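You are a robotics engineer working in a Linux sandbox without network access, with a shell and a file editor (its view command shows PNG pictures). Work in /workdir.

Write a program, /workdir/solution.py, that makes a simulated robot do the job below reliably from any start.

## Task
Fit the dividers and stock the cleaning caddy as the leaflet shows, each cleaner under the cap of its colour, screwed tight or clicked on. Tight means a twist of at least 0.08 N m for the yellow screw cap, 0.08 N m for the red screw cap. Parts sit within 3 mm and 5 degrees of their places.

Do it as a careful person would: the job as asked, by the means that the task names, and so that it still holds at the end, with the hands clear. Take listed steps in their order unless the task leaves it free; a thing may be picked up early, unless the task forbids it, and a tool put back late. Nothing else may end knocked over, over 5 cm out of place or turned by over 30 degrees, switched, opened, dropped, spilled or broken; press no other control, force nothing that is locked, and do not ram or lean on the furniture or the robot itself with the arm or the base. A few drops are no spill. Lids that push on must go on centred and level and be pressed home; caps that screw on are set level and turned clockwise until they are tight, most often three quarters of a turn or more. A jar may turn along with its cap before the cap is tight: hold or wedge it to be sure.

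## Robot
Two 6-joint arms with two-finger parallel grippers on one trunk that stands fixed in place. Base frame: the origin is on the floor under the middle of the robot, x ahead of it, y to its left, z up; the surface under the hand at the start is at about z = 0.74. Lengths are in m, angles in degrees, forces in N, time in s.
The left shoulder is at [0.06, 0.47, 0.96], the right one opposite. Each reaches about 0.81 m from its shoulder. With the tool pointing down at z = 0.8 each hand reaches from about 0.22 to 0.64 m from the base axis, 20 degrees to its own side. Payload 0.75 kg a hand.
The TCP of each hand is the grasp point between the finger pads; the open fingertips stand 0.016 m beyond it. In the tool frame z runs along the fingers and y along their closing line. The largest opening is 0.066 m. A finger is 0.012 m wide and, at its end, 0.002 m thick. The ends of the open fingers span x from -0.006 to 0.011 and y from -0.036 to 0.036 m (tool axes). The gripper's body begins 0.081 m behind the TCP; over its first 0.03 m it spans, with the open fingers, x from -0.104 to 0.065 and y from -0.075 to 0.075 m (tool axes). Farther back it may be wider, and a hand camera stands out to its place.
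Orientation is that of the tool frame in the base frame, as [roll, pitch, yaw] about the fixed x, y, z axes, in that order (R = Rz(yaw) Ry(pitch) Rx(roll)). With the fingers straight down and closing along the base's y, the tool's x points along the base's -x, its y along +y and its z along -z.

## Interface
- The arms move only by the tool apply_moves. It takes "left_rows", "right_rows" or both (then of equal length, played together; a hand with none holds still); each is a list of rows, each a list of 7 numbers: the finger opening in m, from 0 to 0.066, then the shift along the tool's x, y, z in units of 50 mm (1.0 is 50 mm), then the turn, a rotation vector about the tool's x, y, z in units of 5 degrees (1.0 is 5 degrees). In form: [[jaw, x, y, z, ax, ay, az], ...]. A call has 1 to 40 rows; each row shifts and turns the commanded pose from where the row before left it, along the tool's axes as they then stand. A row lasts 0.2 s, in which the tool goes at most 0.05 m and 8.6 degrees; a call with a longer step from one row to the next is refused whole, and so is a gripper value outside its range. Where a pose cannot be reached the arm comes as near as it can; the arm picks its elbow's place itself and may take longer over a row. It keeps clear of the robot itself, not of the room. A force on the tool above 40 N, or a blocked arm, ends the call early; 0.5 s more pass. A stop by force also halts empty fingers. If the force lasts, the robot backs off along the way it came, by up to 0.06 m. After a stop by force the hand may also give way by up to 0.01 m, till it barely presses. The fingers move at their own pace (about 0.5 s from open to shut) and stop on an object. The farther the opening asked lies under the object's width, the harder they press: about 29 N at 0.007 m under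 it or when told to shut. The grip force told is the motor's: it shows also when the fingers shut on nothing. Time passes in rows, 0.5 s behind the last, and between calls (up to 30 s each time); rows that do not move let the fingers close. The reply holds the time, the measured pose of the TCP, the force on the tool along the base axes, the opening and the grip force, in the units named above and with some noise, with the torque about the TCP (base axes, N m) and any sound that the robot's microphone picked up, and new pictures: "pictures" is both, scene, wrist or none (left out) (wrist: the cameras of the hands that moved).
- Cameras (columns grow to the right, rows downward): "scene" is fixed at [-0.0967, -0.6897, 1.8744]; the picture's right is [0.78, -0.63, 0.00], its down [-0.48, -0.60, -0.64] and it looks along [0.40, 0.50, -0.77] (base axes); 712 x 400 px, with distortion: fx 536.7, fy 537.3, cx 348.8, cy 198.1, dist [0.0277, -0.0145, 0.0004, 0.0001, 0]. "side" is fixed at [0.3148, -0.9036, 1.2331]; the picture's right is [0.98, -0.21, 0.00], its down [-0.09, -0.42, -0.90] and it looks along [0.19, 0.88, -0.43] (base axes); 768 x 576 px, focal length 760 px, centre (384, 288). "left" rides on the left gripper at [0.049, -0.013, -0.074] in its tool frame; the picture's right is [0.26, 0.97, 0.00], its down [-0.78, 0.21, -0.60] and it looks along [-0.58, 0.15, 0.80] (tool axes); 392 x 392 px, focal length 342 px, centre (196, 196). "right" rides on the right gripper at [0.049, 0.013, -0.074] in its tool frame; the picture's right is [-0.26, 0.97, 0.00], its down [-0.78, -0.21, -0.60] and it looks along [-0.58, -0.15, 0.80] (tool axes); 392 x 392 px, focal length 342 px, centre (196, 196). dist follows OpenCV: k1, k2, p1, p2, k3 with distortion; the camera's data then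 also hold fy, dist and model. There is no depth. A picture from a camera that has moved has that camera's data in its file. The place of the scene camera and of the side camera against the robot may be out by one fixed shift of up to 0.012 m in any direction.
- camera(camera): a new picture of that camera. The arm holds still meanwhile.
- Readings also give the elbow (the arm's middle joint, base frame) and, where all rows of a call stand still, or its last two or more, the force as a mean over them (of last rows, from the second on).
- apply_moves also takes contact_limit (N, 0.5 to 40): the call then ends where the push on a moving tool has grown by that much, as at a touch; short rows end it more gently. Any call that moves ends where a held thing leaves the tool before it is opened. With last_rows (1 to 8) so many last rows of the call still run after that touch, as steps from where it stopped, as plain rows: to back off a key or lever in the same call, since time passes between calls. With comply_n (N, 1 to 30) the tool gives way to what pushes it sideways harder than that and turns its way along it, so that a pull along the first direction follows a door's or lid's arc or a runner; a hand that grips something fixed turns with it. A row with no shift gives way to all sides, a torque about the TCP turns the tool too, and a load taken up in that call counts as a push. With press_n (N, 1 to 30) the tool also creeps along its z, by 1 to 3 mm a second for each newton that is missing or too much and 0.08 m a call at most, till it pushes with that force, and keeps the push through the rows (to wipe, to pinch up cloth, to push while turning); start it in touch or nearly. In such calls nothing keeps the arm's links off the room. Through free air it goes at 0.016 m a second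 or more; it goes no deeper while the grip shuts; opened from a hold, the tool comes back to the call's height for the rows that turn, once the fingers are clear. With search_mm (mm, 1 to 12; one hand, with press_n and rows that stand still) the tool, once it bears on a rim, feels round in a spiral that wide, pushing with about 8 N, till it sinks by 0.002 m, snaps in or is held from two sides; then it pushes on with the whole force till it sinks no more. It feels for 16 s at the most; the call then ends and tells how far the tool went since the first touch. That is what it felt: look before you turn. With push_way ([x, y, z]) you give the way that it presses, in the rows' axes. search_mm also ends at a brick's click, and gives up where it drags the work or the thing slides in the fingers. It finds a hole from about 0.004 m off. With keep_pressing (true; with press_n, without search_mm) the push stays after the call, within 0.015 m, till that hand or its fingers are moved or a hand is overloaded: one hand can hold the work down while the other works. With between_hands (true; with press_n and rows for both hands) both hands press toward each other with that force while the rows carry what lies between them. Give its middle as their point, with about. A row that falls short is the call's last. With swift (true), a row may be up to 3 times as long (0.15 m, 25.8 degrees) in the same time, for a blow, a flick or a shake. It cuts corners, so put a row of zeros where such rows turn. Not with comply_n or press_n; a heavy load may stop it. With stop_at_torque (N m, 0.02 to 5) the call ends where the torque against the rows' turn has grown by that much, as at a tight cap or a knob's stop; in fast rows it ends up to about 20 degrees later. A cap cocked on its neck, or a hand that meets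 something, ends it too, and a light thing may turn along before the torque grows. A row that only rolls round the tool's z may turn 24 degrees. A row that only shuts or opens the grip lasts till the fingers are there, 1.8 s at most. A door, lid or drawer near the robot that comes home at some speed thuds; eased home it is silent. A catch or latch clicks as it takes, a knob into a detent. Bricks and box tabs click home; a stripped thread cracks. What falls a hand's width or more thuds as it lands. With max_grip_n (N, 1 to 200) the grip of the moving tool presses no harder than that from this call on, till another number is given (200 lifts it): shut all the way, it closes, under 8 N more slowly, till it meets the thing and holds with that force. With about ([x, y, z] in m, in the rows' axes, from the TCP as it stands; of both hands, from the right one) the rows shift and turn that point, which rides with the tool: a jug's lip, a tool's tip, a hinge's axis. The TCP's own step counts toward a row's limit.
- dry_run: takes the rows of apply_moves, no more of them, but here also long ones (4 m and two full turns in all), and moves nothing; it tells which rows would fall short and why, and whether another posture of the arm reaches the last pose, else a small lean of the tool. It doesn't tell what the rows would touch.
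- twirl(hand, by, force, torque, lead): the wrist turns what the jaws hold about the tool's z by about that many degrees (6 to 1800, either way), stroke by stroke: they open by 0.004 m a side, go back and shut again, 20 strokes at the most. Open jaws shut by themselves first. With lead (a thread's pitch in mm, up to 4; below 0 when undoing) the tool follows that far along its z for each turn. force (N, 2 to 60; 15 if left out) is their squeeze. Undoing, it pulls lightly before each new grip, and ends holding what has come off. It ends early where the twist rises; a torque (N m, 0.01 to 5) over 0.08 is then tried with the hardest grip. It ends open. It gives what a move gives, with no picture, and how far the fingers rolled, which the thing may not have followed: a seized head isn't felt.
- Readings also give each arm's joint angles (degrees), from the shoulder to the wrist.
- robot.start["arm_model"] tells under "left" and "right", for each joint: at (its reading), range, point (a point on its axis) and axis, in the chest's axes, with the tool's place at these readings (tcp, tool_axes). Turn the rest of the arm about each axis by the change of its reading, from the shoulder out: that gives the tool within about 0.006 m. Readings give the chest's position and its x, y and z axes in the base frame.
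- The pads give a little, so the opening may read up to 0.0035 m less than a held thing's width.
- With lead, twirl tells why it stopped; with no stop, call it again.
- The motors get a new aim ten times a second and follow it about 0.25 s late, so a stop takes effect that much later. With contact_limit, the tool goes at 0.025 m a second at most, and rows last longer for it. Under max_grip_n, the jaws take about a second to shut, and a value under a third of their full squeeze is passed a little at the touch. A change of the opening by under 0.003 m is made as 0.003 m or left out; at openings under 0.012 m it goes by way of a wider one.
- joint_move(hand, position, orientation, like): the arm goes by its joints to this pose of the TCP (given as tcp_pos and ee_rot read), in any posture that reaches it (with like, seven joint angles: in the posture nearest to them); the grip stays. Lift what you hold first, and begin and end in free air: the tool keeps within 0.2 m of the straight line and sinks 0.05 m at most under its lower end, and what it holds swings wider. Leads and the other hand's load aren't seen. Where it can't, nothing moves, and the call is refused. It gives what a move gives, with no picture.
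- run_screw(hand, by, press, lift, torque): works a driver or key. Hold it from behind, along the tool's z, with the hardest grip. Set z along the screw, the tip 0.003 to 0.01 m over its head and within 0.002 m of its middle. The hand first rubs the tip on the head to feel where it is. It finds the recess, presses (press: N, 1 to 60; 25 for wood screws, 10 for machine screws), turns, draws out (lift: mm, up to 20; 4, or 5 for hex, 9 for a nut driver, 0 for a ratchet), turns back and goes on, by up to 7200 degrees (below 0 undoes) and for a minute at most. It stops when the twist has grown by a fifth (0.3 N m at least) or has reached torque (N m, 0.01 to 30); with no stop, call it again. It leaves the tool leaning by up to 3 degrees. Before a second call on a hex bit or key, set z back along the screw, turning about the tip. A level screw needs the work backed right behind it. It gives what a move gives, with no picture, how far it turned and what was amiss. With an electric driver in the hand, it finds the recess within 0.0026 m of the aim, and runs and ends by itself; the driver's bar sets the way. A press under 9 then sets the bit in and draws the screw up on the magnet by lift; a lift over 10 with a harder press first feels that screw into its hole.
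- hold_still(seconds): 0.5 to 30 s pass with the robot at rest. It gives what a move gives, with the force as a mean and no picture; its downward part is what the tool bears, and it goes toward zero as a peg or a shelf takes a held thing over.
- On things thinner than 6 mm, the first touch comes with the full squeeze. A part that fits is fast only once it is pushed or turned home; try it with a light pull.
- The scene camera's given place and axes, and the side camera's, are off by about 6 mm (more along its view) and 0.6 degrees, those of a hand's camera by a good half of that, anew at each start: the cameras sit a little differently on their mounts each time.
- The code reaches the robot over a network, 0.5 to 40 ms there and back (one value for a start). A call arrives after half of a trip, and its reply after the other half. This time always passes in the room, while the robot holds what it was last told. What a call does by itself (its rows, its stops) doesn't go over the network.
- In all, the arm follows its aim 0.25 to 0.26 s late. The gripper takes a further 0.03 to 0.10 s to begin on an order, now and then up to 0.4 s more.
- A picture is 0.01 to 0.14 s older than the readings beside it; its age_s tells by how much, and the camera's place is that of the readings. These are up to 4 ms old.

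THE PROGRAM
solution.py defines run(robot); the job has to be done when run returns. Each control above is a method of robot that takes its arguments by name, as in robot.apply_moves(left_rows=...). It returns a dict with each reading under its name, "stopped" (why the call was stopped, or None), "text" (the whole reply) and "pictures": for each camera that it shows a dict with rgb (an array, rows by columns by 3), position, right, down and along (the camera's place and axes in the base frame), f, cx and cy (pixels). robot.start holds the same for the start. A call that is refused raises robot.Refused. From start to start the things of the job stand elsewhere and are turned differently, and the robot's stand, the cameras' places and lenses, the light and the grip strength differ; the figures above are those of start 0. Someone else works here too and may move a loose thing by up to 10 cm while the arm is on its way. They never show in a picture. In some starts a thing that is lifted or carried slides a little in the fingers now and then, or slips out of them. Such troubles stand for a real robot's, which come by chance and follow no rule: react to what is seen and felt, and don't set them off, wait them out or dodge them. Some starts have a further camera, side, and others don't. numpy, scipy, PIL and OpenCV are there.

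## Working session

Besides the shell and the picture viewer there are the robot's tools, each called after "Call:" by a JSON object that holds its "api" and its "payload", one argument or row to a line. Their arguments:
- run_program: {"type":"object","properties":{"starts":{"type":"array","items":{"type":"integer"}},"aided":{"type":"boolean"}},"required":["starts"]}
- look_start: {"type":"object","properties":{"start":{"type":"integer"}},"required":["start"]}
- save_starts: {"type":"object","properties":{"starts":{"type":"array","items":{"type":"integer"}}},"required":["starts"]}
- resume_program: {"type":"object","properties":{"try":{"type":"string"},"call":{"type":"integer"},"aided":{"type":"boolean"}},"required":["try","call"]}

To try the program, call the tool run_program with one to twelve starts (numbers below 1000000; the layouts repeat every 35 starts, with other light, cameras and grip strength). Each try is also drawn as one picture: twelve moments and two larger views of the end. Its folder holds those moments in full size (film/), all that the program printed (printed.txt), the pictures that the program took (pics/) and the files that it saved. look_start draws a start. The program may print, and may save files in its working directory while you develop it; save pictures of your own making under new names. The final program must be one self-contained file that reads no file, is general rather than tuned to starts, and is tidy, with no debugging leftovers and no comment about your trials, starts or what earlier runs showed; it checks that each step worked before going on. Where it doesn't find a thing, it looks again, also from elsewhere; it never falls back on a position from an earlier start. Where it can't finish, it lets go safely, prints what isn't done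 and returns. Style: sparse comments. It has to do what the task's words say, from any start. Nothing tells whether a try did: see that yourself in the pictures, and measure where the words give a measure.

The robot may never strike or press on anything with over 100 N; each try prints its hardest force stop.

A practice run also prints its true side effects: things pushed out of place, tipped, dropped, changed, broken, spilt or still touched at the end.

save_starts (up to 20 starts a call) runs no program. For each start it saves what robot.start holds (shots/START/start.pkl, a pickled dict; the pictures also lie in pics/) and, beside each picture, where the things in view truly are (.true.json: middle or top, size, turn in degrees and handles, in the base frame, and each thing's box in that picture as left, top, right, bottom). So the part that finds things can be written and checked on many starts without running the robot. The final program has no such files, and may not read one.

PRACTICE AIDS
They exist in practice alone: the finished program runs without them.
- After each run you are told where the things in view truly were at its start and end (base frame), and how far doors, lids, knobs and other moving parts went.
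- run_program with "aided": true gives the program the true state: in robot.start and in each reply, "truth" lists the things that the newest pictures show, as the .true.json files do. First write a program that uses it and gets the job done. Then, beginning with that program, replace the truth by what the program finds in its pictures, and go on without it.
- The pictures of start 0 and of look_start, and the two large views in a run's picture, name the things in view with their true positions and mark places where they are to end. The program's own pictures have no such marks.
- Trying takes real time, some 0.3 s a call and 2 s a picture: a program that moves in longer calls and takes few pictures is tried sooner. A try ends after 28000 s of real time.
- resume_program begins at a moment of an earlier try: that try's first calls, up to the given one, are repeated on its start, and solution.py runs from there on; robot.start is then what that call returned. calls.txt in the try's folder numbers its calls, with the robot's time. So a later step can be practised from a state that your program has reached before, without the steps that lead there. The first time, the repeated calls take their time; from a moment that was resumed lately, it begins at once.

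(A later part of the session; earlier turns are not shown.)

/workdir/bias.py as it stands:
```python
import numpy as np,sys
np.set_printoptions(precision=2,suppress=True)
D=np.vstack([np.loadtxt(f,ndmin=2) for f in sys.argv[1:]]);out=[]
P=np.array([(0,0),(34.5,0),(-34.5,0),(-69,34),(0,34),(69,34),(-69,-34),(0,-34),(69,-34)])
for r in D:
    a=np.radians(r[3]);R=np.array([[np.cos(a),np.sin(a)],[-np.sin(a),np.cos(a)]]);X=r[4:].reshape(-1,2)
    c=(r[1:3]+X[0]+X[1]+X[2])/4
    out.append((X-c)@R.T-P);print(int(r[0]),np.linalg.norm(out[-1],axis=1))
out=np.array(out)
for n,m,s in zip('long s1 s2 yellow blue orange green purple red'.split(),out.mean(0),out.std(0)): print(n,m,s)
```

Call:
{"api": "run_program", "payload": {
  "starts": [6025,6026,6027,6028,6029,6030,6031,6032,6033,6034,6035,6036]
}}

```text
start 6025: the program ran to its end; ended at 1136 s after 777 calls; force stops 0; side effects: none; picture: runs/058_start6025/film.png
truly, at the start (base frame, m): cleaning caddy middle [0.459, -0.1, 0.771], turned 100.0 degrees; long divider middle [0.668, 0.17, 0.772], turned -90.0 degrees; short divider middle [0.628, 0.17, 0.772], turned -90.0 degrees; short divider middle [0.588, 0.17, 0.772], turned -90.0 degrees; yellow bottle middle [0.492, -0.455, 0.8], turned -90.0 degrees; blue can middle [0.492, -0.295, 0.807], turned -90.0 degrees; orange can middle [0.588, -0.375, 0.807], turned -90.0 degrees; green shaker middle [0.588, -0.455, 0.792], turned -90.0 degrees; purple shaker middle [0.588, -0.295, 0.792], turned -90.0 degrees; red bottle middle [0.492, -0.375, 0.8], turned -90.0 degrees; yellow screw cap middle [0.448, 0.17, 0.753], turned -90.0 degrees; blue spray cap middle [0.526, 0.092, 0.76], turned -90.0 degrees; orange spray cap middle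 [0.448, 0.248, 0.76], turned -90.0 degrees; green shaker lid middle [0.526, 0.17, 0.751], turned -90.0 degrees; purple shaker lid middle [0.448, 0.092, 0.751], turned -90.0 degrees; red screw cap middle [0.526, 0.248, 0.753], turned -90.0 degrees
truly, at the end (base frame, m): cleaning caddy middle [0.309, 0.032, 0.771], turned -93.0 degrees; long divider middle [0.309, 0.032, 0.772], turned -93.0 degrees; short divider middle [0.307, -0.002, 0.772], turned 177.0 degrees; short divider middle [0.31, 0.066, 0.772], turned -3.0 degrees; yellow bottle middle [0.345, 0.099, 0.8], turned -91.0 degrees; blue can middle [0.344, 0.032, 0.807], turned -93.0 degrees; orange can middle [0.338, -0.038, 0.807], turned -89.0 degrees; green shaker middle [0.278, 0.104, 0.792], turned -94.0 degrees; purple shaker middle [0.275, 0.032, 0.792], turned -90.0 degrees; red bottle middle [0.271, -0.034, 0.8], turned -94.0 degrees; yellow screw cap middle [0.345, 0.099, 0.852], turned -57.0 degrees; blue spray cap middle [0.344, 0.032, 0.86], turned -88.0 degrees; orange spray cap middle [0.338, -0.038, 0.86], turned -28.0 degrees; green shaker lid middle [0.278, 0.104, 0.838], turned -90.0 degrees; purple shaker lid middle [0.275, 0.032, 0.838], turned -90.0 degrees; red screw cap middle [0.271, -0.034, 0.852], turned 2.0 degrees
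trouble: the caddy is not where it was
trouble: the long divider does not go down
trouble: the long divider does not go down
trouble: stopped on the way: stopped in row 3 (left hand): the held thing left the tool; the commanded pose is now the measured one
the short divider 1 slipped out
the caddy is stocked

start 6026: the program ran to its end; ended at 1030 s after 699 calls; force stops 0; side effects: none; picture: runs/058_start6026/film.png
truly, at the start (base frame, m): cleaning caddy middle [0.505, -0.151, 0.771], turned -94.0 degrees; long divider middle [0.668, 0.12, 0.772], turned -90.0 degrees; short divider middle [0.628, 0.12, 0.772], turned -90.0 degrees; short divider middle [0.588, 0.12, 0.772], turned -90.0 degrees; yellow bottle middle [0.48, -0.504, 0.8], turned -89.0 degrees; blue can middle [0.477, -0.344, 0.807], turned -89.0 degrees; orange can middle [0.574, -0.422, 0.807], turned -89.0 degrees; green shaker middle [0.576, -0.502, 0.792], turned -89.0 degrees; purple shaker middle [0.573, -0.342, 0.792], turned -89.0 degrees; red bottle middle [0.478, -0.424, 0.8], turned -89.0 degrees; yellow screw cap middle [0.448, 0.12, 0.753], turned -90.0 degrees; blue spray cap middle [0.526, 0.042, 0.76], turned -90.0 degrees; orange spray cap middle [0.448, 0.198, 0.76], turned -90.0 degrees; green shaker lid middle [0.526, 0.12, 0.751], turned -90.0 degrees; purple shaker lid middle [0.448, 0.042, 0.751], turned -90.0 degrees; red screw cap middle [0.526, 0.198, 0.753], turned -90.0 degrees
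truly, at the end (base frame, m): cleaning caddy middle [0.297, 0.029, 0.771], turned -91.0 degrees; long divider middle [0.297, 0.029, 0.772], turned -91.0 degrees; short divider middle [0.297, -0.005, 0.772], turned 179.0 degrees; short divider middle [0.297, 0.064, 0.772], turned 179.0 degrees; yellow bottle middle [0.331, 0.099, 0.8], turned -90.0 degrees; blue can middle [0.332, 0.029, 0.807], turned -91.0 degrees; orange can middle [0.33, -0.039, 0.807], turned -88.0 degrees; green shaker middle [0.263, 0.1, 0.792], turned -90.0 degrees; purple shaker middle [0.263, 0.031, 0.792], turned -91.0 degrees; red bottle middle [0.263, -0.039, 0.8], turned -91.0 degrees; yellow screw cap middle [0.331, 0.099, 0.852], turned -82.0 degrees; blue spray cap middle [0.332, 0.029, 0.86], turned -91.0 degrees; orange spray cap middle [0.33, -0.039, 0.86], turned -104.0 degrees; green shaker lid middle [0.263, 0.1, 0.838], turned -91.0 degrees; purple shaker lid middle [0.263, 0.031, 0.838], turned -91.0 degrees; red screw cap middle [0.263, -0.039, 0.852], turned -12.0 degrees
the caddy is stocked

start 6027: the program ran to its end; ended at 1158 s after 754 calls; force stops 0; side effects: none; picture: runs/058_start6027/film.png
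truly, at the start (base frame, m): cleaning caddy middle [0.511, -0.09, 0.771], turned -89.0 degrees; long divider middle [0.668, 0.17, 0.772], turned -90.0 degrees; short divider middle [0.628, 0.17, 0.772], turned -90.0 degrees; short divider middle [0.588, 0.17, 0.772], turned -90.0 degrees; yellow bottle middle [0.492, -0.455, 0.8], turned -90.0 degrees; blue can middle [0.492, -0.295, 0.807], turned -90.0 degrees; orange can middle [0.588, -0.375, 0.807], turned -90.0 degrees; green shaker middle [0.588, -0.455, 0.792], turned -90.0 degrees; purple shaker middle [0.588, -0.295, 0.792], turned -90.0 degrees; red bottle middle [0.492, -0.375, 0.8], turned -90.0 degrees; yellow screw cap middle [0.464, 0.189, 0.753], turned 89.0 degrees; blue spray cap middle [0.526, 0.092, 0.76], turned -90.0 degrees; orange spray cap middle [0.448, 0.248, 0.76], turned -90.0 degrees; green shaker lid middle [0.526, 0.17, 0.751], turned -90.0 degrees; purple shaker lid middle [0.448, 0.092, 0.751], turned -90.0 degrees; red screw cap middle [0.526, 0.248, 0.753], turned -90.0 degrees
truly, at the end (base frame, m): cleaning caddy middle [0.297, 0.041, 0.771], turned -90.0 degrees; long divider middle [0.297, 0.041, 0.772], turned -90.0 degrees; short divider middle [0.297, 0.007, 0.772], turned 180.0 degrees; short divider middle [0.297, 0.075, 0.772], turned 180.0 degrees; yellow bottle middle [0.33, 0.109, 0.8], turned -90.0 degrees; blue can middle [0.331, 0.04, 0.807], turned -91.0 degrees; orange can middle [0.33, -0.028, 0.807], turned -91.0 degrees; green shaker middle [0.262, 0.11, 0.792], turned -91.0 degrees; purple shaker middle [0.264, 0.042, 0.792], turned -92.0 degrees; red bottle middle [0.264, -0.027, 0.8], turned -90.0 degrees; yellow screw cap middle [0.33, 0.109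, 0.852], turned 114.0 degrees; blue spray cap middle [0.331, 0.04, 0.86], turned -91.0 degrees; orange spray cap middle [0.33, -0.028, 0.86], turned -106.0 degrees; green shaker lid middle [0.262, 0.11, 0.838], turned -91.0 degrees; purple shaker lid middle [0.264, 0.042, 0.838], turned -89.0 degrees; red screw cap middle [0.264, -0.027, 0.852], turned 6.0 degrees
trouble: the long divider does not go down
trouble: the red cap does not sit level on the red bottle
trouble: the red cap is not seen where it should be
the caddy is stocked

start 6028: the program ran to its end; ended at 1038 s after 698 calls; force stops 0; side effects: none; picture: runs/058_start6028/film.png
truly, at the start (base frame, m): cleaning caddy middle [0.505, -0.108, 0.771], turned -140.0 degrees; long divider middle [0.668, 0.17, 0.772], turned -90.0 degrees; short divider middle [0.628, 0.17, 0.772], turned -90.0 degrees; short divider middle [0.588, 0.17, 0.772], turned -90.0 degrees; yellow bottle middle [0.492, -0.455, 0.8], turned -90.0 degrees; blue can middle [0.492, -0.295, 0.807], turned -90.0 degrees; orange can middle [0.588, -0.375, 0.807], turned -90.0 degrees; green shaker middle [0.588, -0.455, 0.792], turned -90.0 degrees; purple shaker middle [0.588, -0.295, 0.792], turned -90.0 degrees; red bottle middle [0.492, -0.375, 0.8], turned -90.0 degrees; yellow screw cap middle [0.434, 0.318, 0.749], turned 131.0 degrees; blue spray cap middle [0.526, 0.092, 0.76], turned -90.0 degrees; orange spray cap middle [0.448, 0.248, 0.76], turned -90.0 degrees; green shaker lid middle [0.526, 0.17, 0.751], turned -90.0 degrees; purple shaker lid middle [0.448, 0.092, 0.751], turned -90.0 degrees; red screw cap middle [0.526, 0.248, 0.753], turned -90.0 degrees
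truly, at the end (base frame, m): cleaning caddy middle [0.3, 0.032, 0.771], turned -90.0 degrees; long divider middle [0.3, 0.032, 0.772], turned -90.0 degrees; short divider middle [0.3, -0.002, 0.772], turned 180.0 degrees; short divider middle [0.3, 0.066, 0.772], turned 180.0 degrees; yellow bottle middle [0.336, 0.101, 0.8], turned -89.0 degrees; blue can middle [0.335, 0.032, 0.807], turned -91.0 degrees; orange can middle [0.333, -0.037, 0.807], turned -91.0 degrees; green shaker middle [0.267, 0.102, 0.792], turned -90.0 degrees; purple shaker middle [0.267, 0.032, 0.792], turned -90.0 degrees; red bottle middle [0.266, -0.036, 0.8], turned -90.0 degrees; yellow screw cap middle [0.336, 0.101, 0.852], turned -175.0 degrees; blue spray cap middle [0.335, 0.032, 0.86], turned -91.0 degrees; orange spray cap middle [0.333, -0.037, 0.86], turned -107.0 degrees; green shaker lid middle [0.267, 0.102, 0.838], turned -89.0 degrees; purple shaker lid middle [0.267, 0.032, 0.838], turned -89.0 degrees; red screw cap middle [0.266, -0.036, 0.852], turned -10.0 degrees
trouble: the short divider 1 is not down in its place
the caddy is stocked

start 6029: the program ran to its end; ended at 1217 s after 750 calls; force stops 0; side effects: none; picture: runs/058_start6029/film.png
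truly, at the start (base frame, m): cleaning caddy middle [0.574, -0.128, 0.771], turned -7.0 degrees; long divider middle [0.668, 0.17, 0.772], turned -90.0 degrees; short divider middle [0.628, 0.17, 0.772], turned -90.0 degrees; short divider middle [0.588, 0.17, 0.772], turned -90.0 degrees; yellow bottle middle [0.479, -0.452, 0.8], turned -90.0 degrees; blue can middle [0.479, -0.292, 0.807], turned -90.0 degrees; orange can middle [0.575, -0.371, 0.807], turned -90.0 degrees; green shaker middle [0.575, -0.451, 0.792], turned -90.0 degrees; purple shaker middle [0.575, -0.291, 0.792], turned -90.0 degrees; red bottle middle [0.479, -0.372, 0.8], turned -90.0 degrees; yellow screw cap middle [0.448, 0.17, 0.753], turned -90.0 degrees; blue spray cap middle [0.526, 0.092, 0.76], turned -90.0 degrees; orange spray cap middle [0.448, 0.248, 0.76], turned -90.0 degrees; green shaker lid middle [0.526, 0.17, 0.751], turned -90.0 degrees; purple shaker lid middle [0.448, 0.092, 0.751], turned -90.0 degrees; red screw cap middle [0.526, 0.248, 0.753], turned -90.0 degrees
truly, at the end (base frame, m): cleaning caddy middle [0.278, 0.05, 0.771], turned -68.0 degrees; long divider middle [0.278, 0.051, 0.772], turned -68.0 degrees; short divider middle [0.29, 0.018, 0.772], turned -158.0 degrees; short divider middle [0.265, 0.082, 0.772], turned -158.0 degrees; yellow bottle middle [0.284, 0.128, 0.8], turned -68.0 degrees; blue can middle [0.31, 0.062, 0.807], turned -69.0 degrees; orange can middle [0.335, -0.001, 0.807], turned -67.0 degrees; green shaker middle [0.22, 0.101, 0.792], turned -69.0 degrees; purple shaker middle [0.246, 0.037, 0.792], turned -71.0 degrees; red bottle middle [0.272, -0.026, 0.8], turned -68.0 degrees; yellow screw cap middle [0.284, 0.128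, 0.852], turned -41.0 degrees; blue spray cap middle [0.31, 0.062, 0.86], turned -70.0 degrees; orange spray cap middle [0.335, -0.001, 0.86], turned -68.0 degrees; green shaker lid middle [0.22, 0.101, 0.838], turned -69.0 degrees; purple shaker lid middle [0.246, 0.037, 0.838], turned -70.0 degrees; red screw cap middle [0.272, -0.026, 0.852], turned 9.0 degrees
trouble: the fingers have lost the red cap
the caddy is stocked

start 6030: the program ran to its end; ended at 1337 s after 896 calls; force stops 0; side effects: none; picture: runs/058_start6030/film.png
truly, at the start (base frame, m): cleaning caddy middle [0.487, -0.075, 0.771], turned 165.0 degrees; long divider middle [0.668, 0.17, 0.772], turned -90.0 degrees; short divider middle [0.628, 0.17, 0.772], turned -90.0 degrees; short divider middle [0.588, 0.17, 0.772], turned -90.0 degrees; yellow bottle middle [0.492, -0.455, 0.8], turned -90.0 degrees; blue can middle [0.492, -0.295, 0.807], turned -90.0 degrees; orange can middle [0.588, -0.375, 0.807], turned -90.0 degrees; green shaker middle [0.588, -0.455, 0.792], turned -90.0 degrees; purple shaker middle [0.588, -0.295, 0.792], turned -90.0 degrees; red bottle middle [0.492, -0.375, 0.8], turned -90.0 degrees; yellow screw cap middle [0.445, 0.241, 0.753], turned -45.0 degrees; blue spray cap middle [0.526, 0.092, 0.76], turned -90.0 degrees; orange spray cap middle [0.413, 0.34, 0.756], turned -5.0 degrees; green shaker lid middle [0.526, 0.17, 0.751], turned -90.0 degrees; purple shaker lid middle [0.448, 0.092, 0.751], turned -90.0 degrees; red screw cap middle [0.526, 0.248, 0.753], turned -90.0 degrees
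truly, at the end (base frame, m): cleaning caddy middle [0.305, 0.035, 0.771], turned -93.0 degrees; long divider middle [0.305, 0.035, 0.772], turned -93.0 degrees; short divider middle [0.303, 0.0, 0.772], turned 177.0 degrees; short divider middle [0.306, 0.069, 0.772], turned 177.0 degrees; yellow bottle middle [0.341, 0.103, 0.8], turned -92.0 degrees; blue can middle [0.34, 0.033, 0.807], turned -93.0 degrees; orange can middle [0.313, 0.321, 0.803], turned -61.0 degrees; green shaker middle [0.274, 0.104, 0.792], turned -94.0 degrees; purple shaker middle [0.27, 0.038, 0.792], turned -92.0 degrees; red bottle middle [0.268, -0.032, 0.8], turned -93.0 degrees; yellow screw cap middle [0.341, 0.103, 0.852], turned -63.0 degrees; blue spray cap middle [0.34, 0.033, 0.86], turned -93.0 degrees; orange spray cap middle [0.313, 0.321, 0.856], turned -6.0 degrees; green shaker lid middle [0.274, 0.104, 0.838], turned -89.0 degrees; purple shaker lid middle [0.27, 0.038, 0.838], turned -90.0 degrees; red screw cap middle [0.268, -0.032, 0.852], turned -13.0 degrees
trouble: the long divider does not go down
trouble: the short divider 2 does not go down
trouble: the orange can does not come over its place
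trouble: the left hand has no way to go
trouble: the left hand has no way to go
trouble: the left hand has no way to go
trouble: the left hand has no way to go
trouble: the left hand has no way to go
trouble: the left hand has no way to go
trouble: the left hand has no way to go
trouble: the left hand has no way to go
not done: check the stocked caddy

start 6031: the program ran to its end; ended at 1205 s after 828 calls; force stops 0; side effects: none; picture: runs/058_start6031/film.png
truly, at the start (base frame, m): cleaning caddy middle [0.55, -0.137, 0.771], turned -14.0 degrees; long divider middle [0.718, 0.17, 0.772], turned -90.0 degrees; short divider middle [0.678, 0.17, 0.772], turned -90.0 degrees; short divider middle [0.638, 0.17, 0.772], turned -90.0 degrees; yellow bottle middle [0.542, -0.455, 0.8], turned -90.0 degrees; blue can middle [0.542, -0.295, 0.807], turned -90.0 degrees; orange can middle [0.638, -0.375, 0.807], turned -90.0 degrees; green shaker middle [0.638, -0.455, 0.792], turned -90.0 degrees; purple shaker middle [0.638, -0.295, 0.792], turned -90.0 degrees; red bottle middle [0.542, -0.375, 0.8], turned -90.0 degrees; yellow screw cap middle [0.498, 0.17, 0.753], turned -90.0 degrees; blue spray cap middle [0.576, 0.092, 0.76], turned -90.0 degrees; orange spray cap middle [0.508, 0.341, 0.756], turned -108.0 degrees; green shaker lid middle [0.576, 0.17, 0.751], turned -90.0 degrees; purple shaker lid middle [0.498, 0.092, 0.751], turned -90.0 degrees; red screw cap middle [0.576, 0.248, 0.753], turned -90.0 degrees
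truly, at the end (base frame, m): cleaning caddy middle [0.304, 0.044, 0.771], turned -89.0 degrees; long divider middle [0.304, 0.044, 0.772], turned -89.0 degrees; short divider middle [0.305, 0.01, 0.772], turned -179.0 degrees; short divider middle [0.303, 0.078, 0.772], turned -179.0 degrees; yellow bottle middle [0.337, 0.114, 0.8], turned -88.0 degrees; blue can middle [0.339, 0.046, 0.807], turned -90.0 degrees; orange can middle [0.341, -0.023, 0.807], turned -90.0 degrees; green shaker middle [0.268, 0.113, 0.792], turned -91.0 degrees; purple shaker middle [0.272, 0.045, 0.792], turned -90.0 degrees; red bottle middle [0.272, -0.026, 0.8], turned -89.0 degrees; yellow screw cap middle [0.337, 0.114, 0.852], turned -75.0 degrees; blue spray cap middle [0.339, 0.046, 0.86], turned -87.0 degrees; orange spray cap middle [0.341, -0.023, 0.86], turned -122.0 degrees; green shaker lid middle [0.268, 0.113, 0.838], turned -86.0 degrees; purple shaker lid middle [0.272, 0.045, 0.838], turned -88.0 degrees; red screw cap middle [0.272, -0.026, 0.852], turned 7.0 degrees
trouble: the purple cap does not come over its place
the caddy is stocked

start 6032: the program ran to its end; ended at 1243 s after 781 calls; force stops 0; side effects: none; picture: runs/058_start6032/film.png
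truly, at the start (base frame, m): cleaning caddy middle [0.482, -0.072, 0.771], turned 162.0 degrees; long divider middle [0.668, 0.17, 0.772], turned -90.0 degrees; short divider middle [0.628, 0.17, 0.772], turned -90.0 degrees; short divider middle [0.588, 0.17, 0.772], turned -90.0 degrees; yellow bottle middle [0.492, -0.455, 0.8], turned -90.0 degrees; blue can middle [0.492, -0.295, 0.807], turned -90.0 degrees; orange can middle [0.588, -0.375, 0.807], turned -90.0 degrees; green shaker middle [0.588, -0.455, 0.792], turned -90.0 degrees; purple shaker middle [0.588, -0.295, 0.792], turned -90.0 degrees; red bottle middle [0.492, -0.375, 0.8], turned -90.0 degrees; yellow screw cap middle [0.448, 0.17, 0.753], turned -90.0 degrees; blue spray cap middle [0.526, 0.092, 0.76], turned -90.0 degrees; orange spray cap middle [0.448, 0.248, 0.76], turned -90.0 degrees; green shaker lid middle [0.526, 0.17, 0.751], turned -90.0 degrees; purple shaker lid middle [0.448, 0.092, 0.751], turned -90.0 degrees; red screw cap middle [0.526, 0.248, 0.753], turned -90.0 degrees
truly, at the end (base frame, m): cleaning caddy middle [0.315, 0.018, 0.771], turned -97.0 degrees; long divider middle [0.315, 0.017, 0.772], turned -97.0 degrees; short divider middle [0.31, -0.016, 0.772], turned 173.0 degrees; short divider middle [0.319, 0.052, 0.772], turned 173.0 degrees; yellow bottle middle [0.357, 0.081, 0.8], turned -97.0 degrees; blue can middle [0.347, 0.013, 0.807], turned -95.0 degrees; orange can middle [0.34, -0.055, 0.807], turned -97.0 degrees; green shaker middle [0.29, 0.091, 0.792], turned -97.0 degrees; purple shaker middle [0.282, 0.023, 0.792], turned -98.0 degrees; red bottle middle [0.272, -0.046, 0.8], turned -7.0 degrees; yellow screw cap middle [0.357, 0.081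, 0.852], turned -81.0 degrees; blue spray cap middle [0.347, 0.013, 0.86], turned -89.0 degrees; orange spray cap middle [0.34, -0.055, 0.86], turned -105.0 degrees; green shaker lid middle [0.29, 0.091, 0.838], turned -89.0 degrees; purple shaker lid middle [0.282, 0.023, 0.838], turned -89.0 degrees; red screw cap middle [0.272, -0.046, 0.852], turned -8.0 degrees
trouble: the fingers have lost the yellow cap
trouble: the fingers missed the red cap
the caddy is stocked

start 6033: the program ran to its end; ended at 1971 s after 1491 calls; force stops 0; side effects: none; picture: runs/058_start6033/film.png
truly, at the start (base frame, m): cleaning caddy middle [0.543, -0.077, 0.771], turned -177.0 degrees; long divider middle [0.668, 0.17, 0.772], turned -90.0 degrees; short divider middle [0.628, 0.17, 0.772], turned -90.0 degrees; short divider middle [0.588, 0.17, 0.772], turned -90.0 degrees; yellow bottle middle [0.485, -0.454, 0.8], turned -91.0 degrees; blue can middle [0.488, -0.294, 0.807], turned -91.0 degrees; orange can middle [0.582, -0.376, 0.807], turned -91.0 degrees; green shaker middle [0.581, -0.456, 0.792], turned -91.0 degrees; purple shaker middle [0.584, -0.296, 0.792], turned -91.0 degrees; red bottle middle [0.486, -0.374, 0.8], turned -91.0 degrees; yellow screw cap middle [0.448, 0.17, 0.753], turned -90.0 degrees; blue spray cap middle [0.526, 0.092, 0.76], turned -90.0 degrees; orange spray cap middle [0.463, 0.34, 0.756], turned 36.0 degrees; green shaker lid middle [0.526, 0.17, 0.751], turned -90.0 degrees; purple shaker lid middle [0.448, 0.092, 0.751], turned -90.0 degrees; red screw cap middle [0.526, 0.248, 0.753], turned -90.0 degrees
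truly, at the end (base frame, m): cleaning caddy middle [0.287, 0.055, 0.771], turned -90.0 degrees; long divider middle [0.288, 0.055, 0.772], turned -90.0 degrees; short divider middle [0.287, 0.021, 0.772], turned 179.0 degrees; short divider middle [0.288, 0.09, 0.772], turned 180.0 degrees; yellow bottle middle [0.322, 0.125, 0.8], turned -91.0 degrees; blue can middle [0.331, 0.064, 0.811], turned -81.0 degrees; orange can middle [0.332, -0.004, 0.826], turned -132.0 degrees; green shaker middle [0.253, 0.124, 0.792], turned -94.0 degrees; purple shaker middle [0.253, 0.055, 0.792], turned -100.0 degrees; red bottle middle [0.253, -0.014, 0.8], turned -91.0 degrees; yellow screw cap middle [0.322, 0.125, 0.852], turned -21.0 degrees; blue spray cap middle [0.346, 0.068, 0.862], turned -82.0 degrees; orange spray cap middle [0.369, -0.041, 0.827], turned 45.0 degrees; green shaker lid middle [0.253, 0.124, 0.838], turned -105.0 degrees; purple shaker lid middle [0.253, 0.055, 0.838], turned -107.0 degrees; red screw cap middle [0.253, -0.014, 0.852], turned -22.0 degrees
trouble: stopped on the way: stopped in row 3 (right hand): the held thing left the tool; the commanded pose is now the measured one
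the caddy slipped out
trouble: the yellow cap is not where it was
trouble: the orange can does not come over its place
trouble: the orange can is not seen where it should be
trouble: the orange can is not seen where it should be
trouble: the orange can cannot be found
trouble: the orange can cannot be found
trouble: the orange can cannot be found
trouble: the orange can cannot be found
trouble: the orange can cannot be found
trouble: the orange can cannot be found
trouble: the orange can is not seen where it should be
trouble: the orange can is not seen where it should be
trouble: the orange can is not seen where it should be
trouble: the orange can is not seen where it should be
trouble: the orange can is not seen where it should be
trouble: the orange can is not seen where it should be
trouble: the orange can is not seen where it should be
trouble: the orange can is not seen where it should be
trouble: the orange can is not seen where it should be
not done: centre the orange can; check the stocked caddy

start 6034: the program ran to its end; ended at 1176 s after 792 calls; force stops 0; side effects: none; picture: runs/058_start6034/film.png
truly, at the start (base frame, m): cleaning caddy middle [0.472, -0.09, 0.771], turned -167.0 degrees; long divider middle [0.668, 0.17, 0.772], turned -90.0 degrees; short divider middle [0.628, 0.17, 0.772], turned -90.0 degrees; short divider middle [0.588, 0.17, 0.772], turned -90.0 degrees; yellow bottle middle [0.482, -0.456, 0.8], turned -87.0 degrees; blue can middle [0.474, -0.297, 0.807], turned -87.0 degrees; orange can middle [0.574, -0.371, 0.807], turned -87.0 degrees; green shaker middle [0.578, -0.451, 0.792], turned -87.0 degrees; purple shaker middle [0.569, -0.291, 0.792], turned -87.0 degrees; red bottle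 middle [0.478, -0.376, 0.8], turned -87.0 degrees; yellow screw cap middle [0.448, 0.17, 0.753], turned -90.0 degrees; blue spray cap middle [0.526, 0.092, 0.76], turned -90.0 degrees; orange spray cap middle [0.448, 0.248, 0.76], turned -90.0 degrees; green shaker lid middle [0.526, 0.17, 0.751], turned -90.0 degrees; purple shaker lid middle [0.448, 0.092, 0.751], turned -90.0 degrees; red screw cap middle [0.526, 0.248, 0.753], turned -90.0 degrees
truly, at the end (base frame, m): cleaning caddy middle [0.301, 0.027, 0.771], turned -92.0 degrees; long divider middle [0.301, 0.027, 0.772], turned 88.0 degrees; short divider middle [0.3, -0.007, 0.772], turned -2.0 degrees; short divider middle [0.302, 0.062, 0.772], turned 178.0 degrees; yellow bottle middle [0.336, 0.096, 0.8], turned -92.0 degrees; blue can middle [0.335, 0.027, 0.807], turned -89.0 degrees; orange can middle [0.333, -0.041, 0.807], turned -89.0 degrees; green shaker middle [0.269, 0.099, 0.792], turned -88.0 degrees; purple shaker middle [0.267, 0.029, 0.792], turned -87.0 degrees; red bottle middle [0.265, -0.04, 0.8], turned -92.0 degrees; yellow screw cap middle [0.336, 0.096, 0.852], turned -94.0 degrees; blue spray cap middle [0.335, 0.027, 0.86], turned -92.0 degrees; orange spray cap middle [0.333, -0.041, 0.86], turned -146.0 degrees; green shaker lid middle [0.269, 0.099, 0.838], turned -91.0 degrees; purple shaker lid middle [0.267, 0.029, 0.838], turned -91.0 degrees; red screw cap middle [0.265, -0.04, 0.852], turned -13.0 degrees
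trouble: the fingers do not come down around the long divider
trouble: stopped on the way: stopped in row 3 (left hand): the held thing left the tool; the commanded pose is now the measured one
the short divider 1 slipped out
trouble: the short divider 1 does not go down
the caddy is stocked

start 6035: the program ran to its end; ended at 1080 s after 698 calls; force stops 0; side effects: none; picture: runs/058_start6035/film.png
truly, at the start (base frame, m): cleaning caddy middle [0.454, -0.174, 0.771], turned -19.0 degrees; long divider middle [0.668, 0.12, 0.772], turned -90.0 degrees; short divider middle [0.628, 0.12, 0.772], turned -90.0 degrees; short divider middle [0.588, 0.12, 0.772], turned -90.0 degrees; yellow bottle middle [0.492, -0.505, 0.8], turned -90.0 degrees; blue can middle [0.492, -0.345, 0.807], turned -90.0 degrees; orange can middle [0.588, -0.425, 0.807], turned -90.0 degrees; green shaker middle [0.588, -0.505, 0.792], turned -90.0 degrees; purple shaker middle [0.588, -0.345, 0.792], turned -90.0 degrees; red bottle middle [0.492, -0.425, 0.8], turned -90.0 degrees; yellow screw cap middle [0.457, 0.134, 0.753], turned 105.0 degrees; blue spray cap middle [0.526, 0.042, 0.76], turned -90.0 degrees; orange spray cap middle [0.464, 0.278, 0.756], turned 134.0 degrees; green shaker lid middle [0.526, 0.12, 0.751], turned -90.0 degrees; purple shaker lid middle [0.448, 0.042, 0.751], turned -90.0 degrees; red screw cap middle [0.526, 0.198, 0.753], turned -90.0 degrees
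truly, at the end (base frame, m): cleaning caddy middle [0.293, 0.029, 0.771], turned -91.0 degrees; long divider middle [0.293, 0.029, 0.772], turned -91.0 degrees; short divider middle [0.292, -0.005, 0.772], turned 179.0 degrees; short divider middle [0.294, 0.063, 0.772], turned 179.0 degrees; yellow bottle middle [0.328, 0.099, 0.8], turned -92.0 degrees; blue can middle [0.327, 0.029, 0.807], turned -90.0 degrees; orange can middle [0.325, -0.04, 0.807], turned -92.0 degrees; green shaker middle [0.26, 0.101, 0.792], turned -86.0 degrees; purple shaker middle [0.258, 0.031, 0.792], turned -92.0 degrees; red bottle middle [0.256, -0.038, 0.8], turned -92.0 degrees; yellow screw cap middle [0.328, 0.099, 0.852], turned 116.0 degrees; blue spray cap middle [0.327, 0.029, 0.86], turned -86.0 degrees; orange spray cap middle [0.325, -0.04, 0.86], turned -166.0 degrees; green shaker lid middle [0.26, 0.101, 0.838], turned -87.0 degrees; purple shaker lid middle [0.258, 0.031, 0.838], turned -89.0 degrees; red screw cap middle [0.256, -0.038, 0.852], turned 4.0 degrees
trouble: stopped on the way: stopped in row 4 (right hand): the held thing left the tool; the commanded pose is now the measured one
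the yellow bottle slipped out
the caddy is stocked

start 6036: the program ran to its end; ended at 1077 s after 650 calls; force stops 0; side effects: none; picture: runs/058_start6036/film.png
truly, at the start (base frame, m): cleaning caddy middle [0.52, -0.143, 0.771], turned -175.0 degrees; long divider middle [0.668, 0.17, 0.772], turned -90.0 degrees; short divider middle [0.628, 0.17, 0.772], turned -90.0 degrees; short divider middle [0.588, 0.17, 0.772], turned -90.0 degrees; yellow bottle middle [0.492, -0.455, 0.8], turned -90.0 degrees; blue can middle [0.492, -0.295, 0.807], turned -90.0 degrees; orange can middle [0.588, -0.375, 0.807], turned -90.0 degrees; green shaker middle [0.588, -0.455, 0.792], turned -90.0 degrees; purple shaker middle [0.588, -0.295, 0.792], turned -90.0 degrees; red bottle middle [0.492, -0.375, 0.8], turned -90.0 degrees; yellow screw cap middle [0.439, 0.185, 0.753], turned -148.0 degrees; blue spray cap middle [0.526, 0.092, 0.76], turned -90.0 degrees; orange spray cap middle [0.448, 0.248, 0.76], turned -90.0 degrees; green shaker lid middle [0.526, 0.17, 0.751], turned -90.0 degrees; purple shaker lid middle [0.448, 0.092, 0.751], turned -90.0 degrees; red screw cap middle [0.526, 0.248, 0.753], turned -90.0 degrees
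truly, at the end (base frame, m): cleaning caddy middle [0.299, 0.042, 0.771], turned -91.0 degrees; long divider middle [0.299, 0.042, 0.772], turned -91.0 degrees; short divider middle [0.298, 0.008, 0.772], turned 179.0 degrees; short divider middle [0.299, 0.076, 0.772], turned 179.0 degrees; yellow bottle middle [0.334, 0.111, 0.8], turned -92.0 degrees; blue can middle [0.332, 0.042, 0.807], turned -89.0 degrees; orange can middle [0.332, -0.027, 0.807], turned -91.0 degrees; green shaker middle [0.267, 0.112, 0.792], turned -88.0 degrees; purple shaker middle [0.265, 0.042, 0.792], turned -91.0 degrees; red bottle middle [0.264, -0.026, 0.8], turned -92.0 degrees; yellow screw cap middle [0.334, 0.111, 0.852], turned -178.0 degrees; blue spray cap middle [0.332, 0.042, 0.86], turned -90.0 degrees; orange spray cap middle [0.332, -0.027, 0.86], turned -100.0 degrees; green shaker lid middle [0.267, 0.112, 0.838], turned -89.0 degrees; purple shaker lid middle [0.265, 0.042, 0.838], turned -90.0 degrees; red screw cap middle [0.264, -0.026, 0.852], turned -12.0 degrees
trouble: the long divider does not go down
the caddy is stocked
```

```bash
cd /workdir; cat > ends/058.txt <<'E'
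6025 309 32 -93 309 32 307 -2 310 66 345 99 344 32 338 -38 278 104 275 32 271 -34
6026 297 29 -91 297 29 297 -5 297 64 331 99 332 29 330 -39 263 100 263 31 263 -39
6027 297 41 -90 297 41 297 7 297 75 330 109 331 40 330 -28 262 110 264 42 264 -27
6028 300 32 -90 300 32 300 -2 300 66 336 101 335 32 333 -37 267 102 267 32 266 -36
6029 278 50 -68 278 51 290 18 265 82 284 128 310 62 335 -1 220 101 246 37 272 -26
6031 304 44 -89 304 44 305 10 303 78 337 114 339 46 341 -23 268 113 272 45 272 -26
6032 315 18 -97 315 17 310 -16 319 52 357 81 347 13 340 -55 290 91 282 23 272 -46
6034 301 27 -92 301 27 300 -7 302 62 336 96 335 27 333 -41 269 99 267 29 265 -40
6035 293 29 -91 293 29 292 -5 294 63 328 99 327 29 325 -40 260 101 258 31 256 -38
6036 299 42 -91 299 42 298 8 299 76 334 111 332 42 332 -27 267 112 265 42 264 -26
E
python3 bias.py ends/058.txt; ls runs/058_start6030/pics | tail -60 | tr '\n' ' '; tail -150 runs/058_start6030/calls.txt | awk '{printf "%s:%s:%s ", $1,$2,substr($4,1,3)}'; cat mont.py
```

```text
6025 [0.25 0.46 0.72 1.32 2.2  1.29 1.38 1.79 1.14]
6026 [0.25 0.65 0.65 1.81 1.06 1.35 1.68 1.16 1.21]
6027 [0.   0.5  0.5  1.41 1.   1.   1.   1.41 1.41]
6028 [0.   0.5  0.5  2.   1.   1.   1.41 1.   1.  ]
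6029 [0.79 0.72 0.29 1.19 1.22 0.12 0.62 0.56 0.47]
6031 [0.   0.63 0.63 0.47 1.73 2.28 1.   2.55 0.89]
6032 [0.79 0.74 0.05 1.1  1.61 0.15 0.85 1.49 0.84]
6034 [0.25 0.31 0.34 1.7  0.94 1.94 1.66 0.56 0.65]
6035 [0.   0.63 0.63 1.62 0.59 0.98 2.43 1.73 2.28]
6036 [0.25 0.52 0.61 0.61 0.95 0.74 1.12 0.64 0.6 ]
long [0.06 0.14] [0.31 0.18]
s1 [-0.38 -0.07] [0.16 0.4 ]
s2 [ 0.27 -0.16] [0.3 0.3]
yellow [-0.34 -0.18] [0.86 1.04]
blue [-0.27  0.23] [0.96 0.81]
orange [-0.63 -0.13] [0.66 0.86]
green [-0.89 -0.22] [0.75 0.76]
purple [-0.41  0.39] [1.02 0.82]
red [-0.61  0.12] [0.5  0.84]
826_right.json 826_right.png 829_left.json 829_left.png 832_left.json 832_left.png 835_right.json 835_right.png 837_right.json 837_right.png 845_right.json 845_right.png 848_left.json 848_left.png 850_left.json 850_left.png 853_right.json 853_right.png 855_right.json 855_right.png 869_right.json 869_right.png 872_left.json 872_left.png 874_left.json 874_left.png 878_right.json 878_right.png 880_right.json 880_right.png 888_right.json 888_right.png 891_left.json 891_left.png 893_left.json 893_left.png 896_right.json 896_right.png 898_right.json 898_right.png 912_right.json 912_right.png 915_left.json 915_left.png 917_left.json 917_left.png 920_right.json 920_right.png 922_right.json 922_right.png 931_right.json 931_right.png 934_left.json 934_left.png 936_left.json 936_left.png 939_right.json 939_right.png 941_right.json 941_right.png 747:1121.1:cam 748:1122.2:app 749:1123.7:app 750:1125.5:app 751:1125.5:cam 752:1125.7:cam 753:1126.8:app 754:1128.3:app 755:1130.1:app 756:1130.1:cam 757:1130.3:cam 758:1131.2:app 759:1131.2:cam 760:1131.4:cam 761:1132.3:app 762:1133.9:app 763:1135.4:app 764:1137.0:app 765:1137.8:joi 766:1138.5:app 767:1139.7:app 768:1140.4:joi 769:1141.2:app 770:1148.0:app 771:1149.4:app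 772:1149.4:cam 773:1152.7:app 774:1155.7:app 775:1155.7:cam 776:1160.0:app 777:1160.0:cam 778:1163.6:app 779:1166.2:app 780:1166.2:cam 781:1168.8:app 782:1168.8:cam 783:1170.2:app 784:1170.9:joi 785:1171.7:app 786:1172.8:app 787:1173.6:joi 788:1174.3:app 789:1176.7:app 790:1176.8:cam 791:1180.0:app 792:1183.0:app 793:1183.0:cam 794:1187.1:app 795:1187.2:cam 796:1190.8:app 797:1193.3:app 798:1193.4:cam 799:1195.9:app 800:1196.0:cam 801:1197.3:app 802:1198.1:joi 803:1198.8:app 804:1200.0:app 805:1200.7:joi 806:1201.5:app 807:1202.7:app 808:1203.4:joi 809:1204.2:app 810:1205.1:app 811:1205.9:joi 812:1206.6:app 813:1209.0:app 814:1209.0:cam 815:1212.2:app 816:1215.2:app 817:1215.3:cam 818:1219.3:app 819:1219.3:cam 820:1222.9:app 821:1225.5:app 822:1225.6:cam 823:1228.1:app 824:1228.2:cam 825:1229.5:app 826:1230.3:joi 827:1231.0:app 828:1232.2:app 829:1232.9:joi 830:1233.7:app 831:1235.9:app 832:1235.9:cam 833:1239.1:app 834:1242.1:app 835:1242.1:cam 836:1246.2:app 837:1246.2:cam 838:1249.8:app 839:1252.4:app 840:1252.4:cam 841:1255.0:app 842:1255.0:cam 843:1256.4:app 844:1257.1:joi 845:1257.9:app 846:1259.0:app 847:1259.8:joi 848:1260.6:app 849:1261.7:app 850:1262.5:joi 851:1263.2:app 852:1264.4:app 853:1265.2:joi 854:1265.9:app 855:1268.1:app 856:1268.1:cam 857:1271.3:app 858:1274.3:app 859:1274.4:cam 860:1278.4:app 861:1278.4:cam 862:1282.0:app 863:1284.6:app 864:1284.7:cam 865:1287.2:app 866:1287.3:cam 867:1288.6:app 868:1289.4:joi 869:1290.1:app 870:1291.1:app 871:1291.8:joi 872:1292.6:app 873:1294.8:app 874:1294.8:cam 875:1298.0:app 876:1301.0:app 877:1301.0:cam 878:1305.1:app 879:1305.1:cam 880:1308.7:app 881:1311.3:app 882:1311.3:cam 883:1313.9:app 884:1314.0:cam 885:1315.3:app 886:1316.1:joi 887:1316.8:app 888:1318.0:app 889:1318.7:joi 890:1319.5:app 891:1328.2:app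 892:1329.1:app 893:1330.9:app 894:1331.6:joi 895:1332.6:app 896:1336.8:app import sys
from PIL import Image, ImageDraw
def mont(files,out,cols=3,scale=1.0,crop=None):
    ims=[f if isinstance(f,Image.Image) else Image.open(f).convert('RGB') for f in files]
    if crop: ims=[i.crop(crop) for i in ims]
    ims=[i.resize((int(i.width*scale),int(i.height*scale)),Image.BICUBIC) for i in ims]
    w=max(i.width for i in ims);h=max(i.height for i in ims)
    W=Image.new('RGB',(w*min(cols,len(ims)),h*((len(ims)+cols-1)//cols)))
    for k,(i,f) in enumerate(zip(ims,files)):
        if isinstance(f,str): ImageDraw.Draw(i).text((3,3),f.split('/')[-1],fill=(255,0,255))
        W.paste(i,(w*(k%cols),h*(k//cols)))
    W.save(out)
if __name__=='__main__':
    import glob
    d=sys.argv[1];cols=int(sys.argv[2]);sc=float(sys.argv[3])
    fs=[f for a in sys.argv[4:] for f in sorted(glob.glob(f'{d}/pics/{a}*.png'))]
    mont(fs,'v/m.png',cols,sc)
```

View /workdir/runs/058_start6033/film.png

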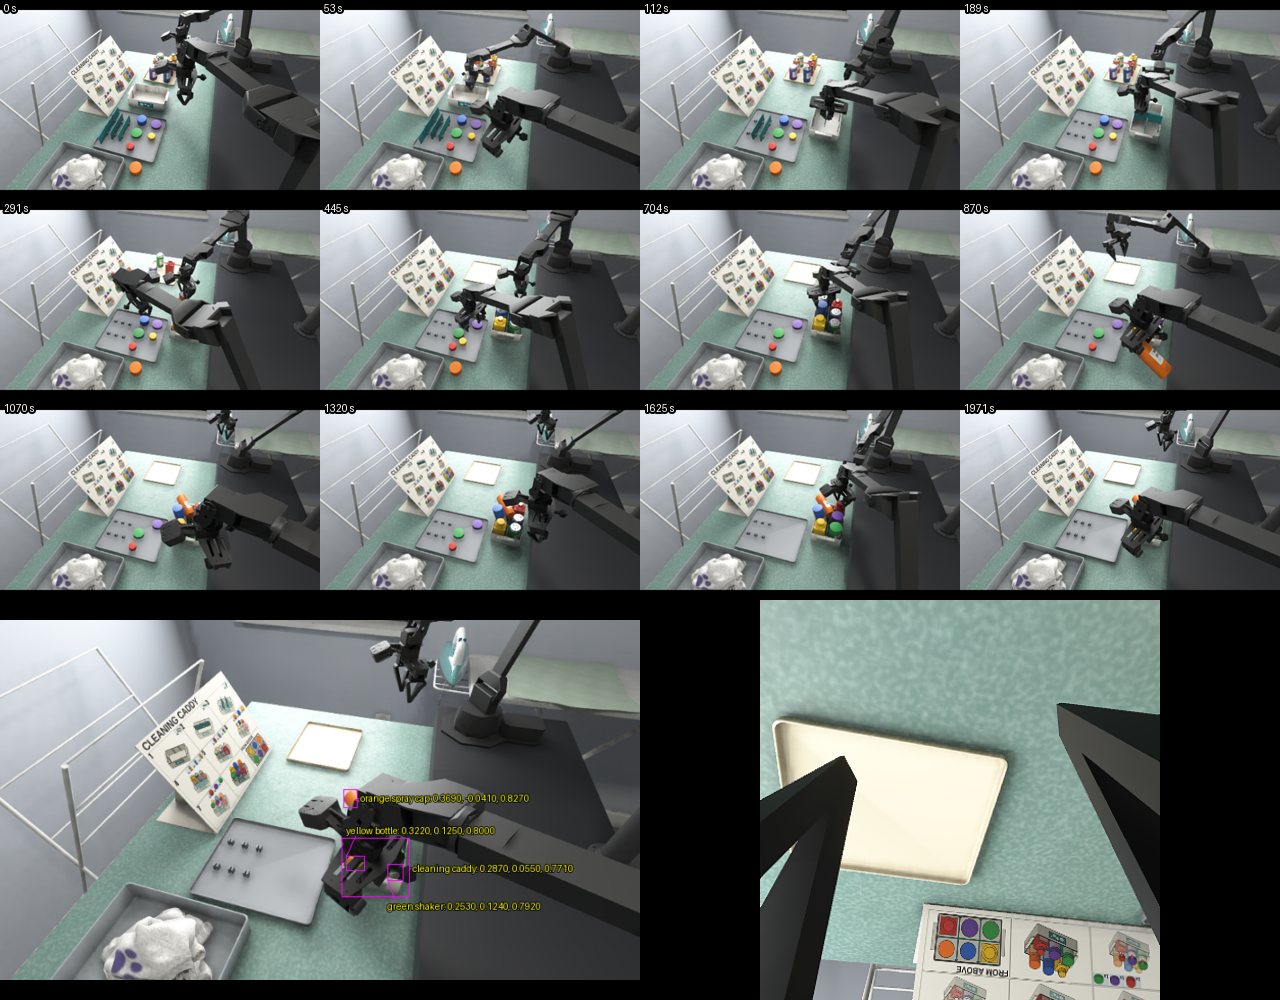

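```bash
cd /workdir && python3 - <<'E'
import glob,re
for s in (6030,6033):
    d=f'runs/058_start{s}'
    calls=[l.split() for l in open(d+'/calls.txt')]
    cams=[c for c in calls if c[3]=='camera']
    pics=sorted(glob.glob(d+'/pics/*.png'),key=lambda f:int(f.split('/')[-1].split('_')[0]))
    pics=[p for p in pics if not p.split('/')[-1].startswith('000')]
    print(s,len(cams),len(pics))
    m={c[0]:p.split('/')[-1][:-4] for c,p in zip(cams,pics)}
    lo,hi=(715,785) if s==6030 else (470,600)
    print(' '.join(f"{c[0]}:{float(c[1]):.0f}:{m.get(c[0],c[3][0])}" for c in calls[lo:hi]))
E
```

```text
6030 301 301
716:1085:a 717:1085:770_left 718:1085:771_right 719:1089:a 720:1089:773_left 721:1092:a 722:1092:775_left 723:1094:a 724:1096:a 725:1096:778_right 726:1098:a 727:1098:781_right 728:1103:a 729:1106:a 730:1106:784_left 731:1107:a 732:1108:a 733:1109:a 734:1110:a 735:1113:a 736:1114:a 737:1114:791_left 738:1114:792_right 739:1116:a 740:1117:a 741:1117:795_left 742:1117:796_right 743:1118:a 744:1119:a 745:1121:a 746:1121:800_left 747:1121:801_right 748:1122:a 749:1124:a 750:1126:a 751:1126:805_left 752:1126:806_right 753:1127:a 754:1128:a 755:1130:a 756:1130:810_left 757:1130:811_right 758:1131:a 759:1131:813_left 760:1131:814_right 761:1132:a 762:1134:a 763:1135:a 764:1137:a 765:1138:j 766:1138:a 767:1140:a 768:1140:j 769:1141:a 770:1148:a 771:1149:a 772:1149:826_right 773:1153:a 774:1156:a 775:1156:829_left 776:1160:a 777:1160:832_left 778:1164:a 779:1166:a 780:1166:835_right 781:1169:a 782:1169:837_right 783:1170:a 784:1171:j 785:1172:a
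6033 546 546
471:675:a 472:675:519_left 473:676:520_right 474:676:a 475:678:a 476:679:a 477:679:524_right 478:679:525_left 479:681:a 480:682:a 481:684:a 482:686:a 483:688:a 484:689:a 485:689:532_right 486:689:533_left 487:690:a 488:690:535_left 489:692:a 490:693:a 491:694:a 492:695:a 493:704:a 494:704:a 495:704:543_left 496:705:544_right 497:706:a 498:707:a 499:707:547_left 500:707:548_right 501:708:a 502:709:a 503:711:a 504:712:a 505:712:553_left 506:712:554_right 507:716:a 508:716:556_left 509:717:a 510:718:a 511:720:a 512:721:a 513:724:a 514:729:a 515:729:563_left 516:729:564_right 517:730:a 518:732:a 519:732:567_left 520:732:568_right 521:735:a 522:735:570_left 523:735:571_right 524:736:a 525:737:a 526:738:a 527:738:575_right 528:738:576_left 529:740:a 530:741:a 531:742:a 532:744:a 533:746:a 534:748:a 535:750:a 536:752:a 537:752:586_right 538:752:587_left 539:756:a 540:757:a 541:757:590_left 542:758:a 543:759:a 544:761:a 545:762:a 546:764:a 547:765:a 548:769:a 549:770:a 550:770:599_left 551:770:600_right 552:771:a 553:772:a 554:774:a 555:774:604_left 556:774:605_right 557:775:a 558:777:a 559:777:608_left 560:777:609_right 561:778:a 562:779:a 563:779:612_left 564:779:613_right 565:780:a 566:780:616_left 567:780:617_right 568:781:a 569:782:a 570:782:620_left 571:783:621_right 572:784:a 573:785:a 574:785:624_left 575:785:625_right 576:786:a 577:787:a 578:788:a 579:789:a 580:789:630_left 581:789:631_right 582:791:a 583:791:633_left 584:792:a 585:793:a 586:794:a 587:795:a 588:799:a 589:800:a 590:800:640_left 591:800:641_right 592:801:a 593:802:a 594:802:644_left 595:802:645_right 596:803:a 597:803:647_left 598:803:648_right 599:804:a 600:806:a
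```

```bash
cd /workdir && python3 mont.py runs/058_start6030 4 1 784_ 791_ 792_ 796_ 801_ 806_ 813_ 814_ 826_ 829_ 832_ 835_
```

```text
(no output)
```

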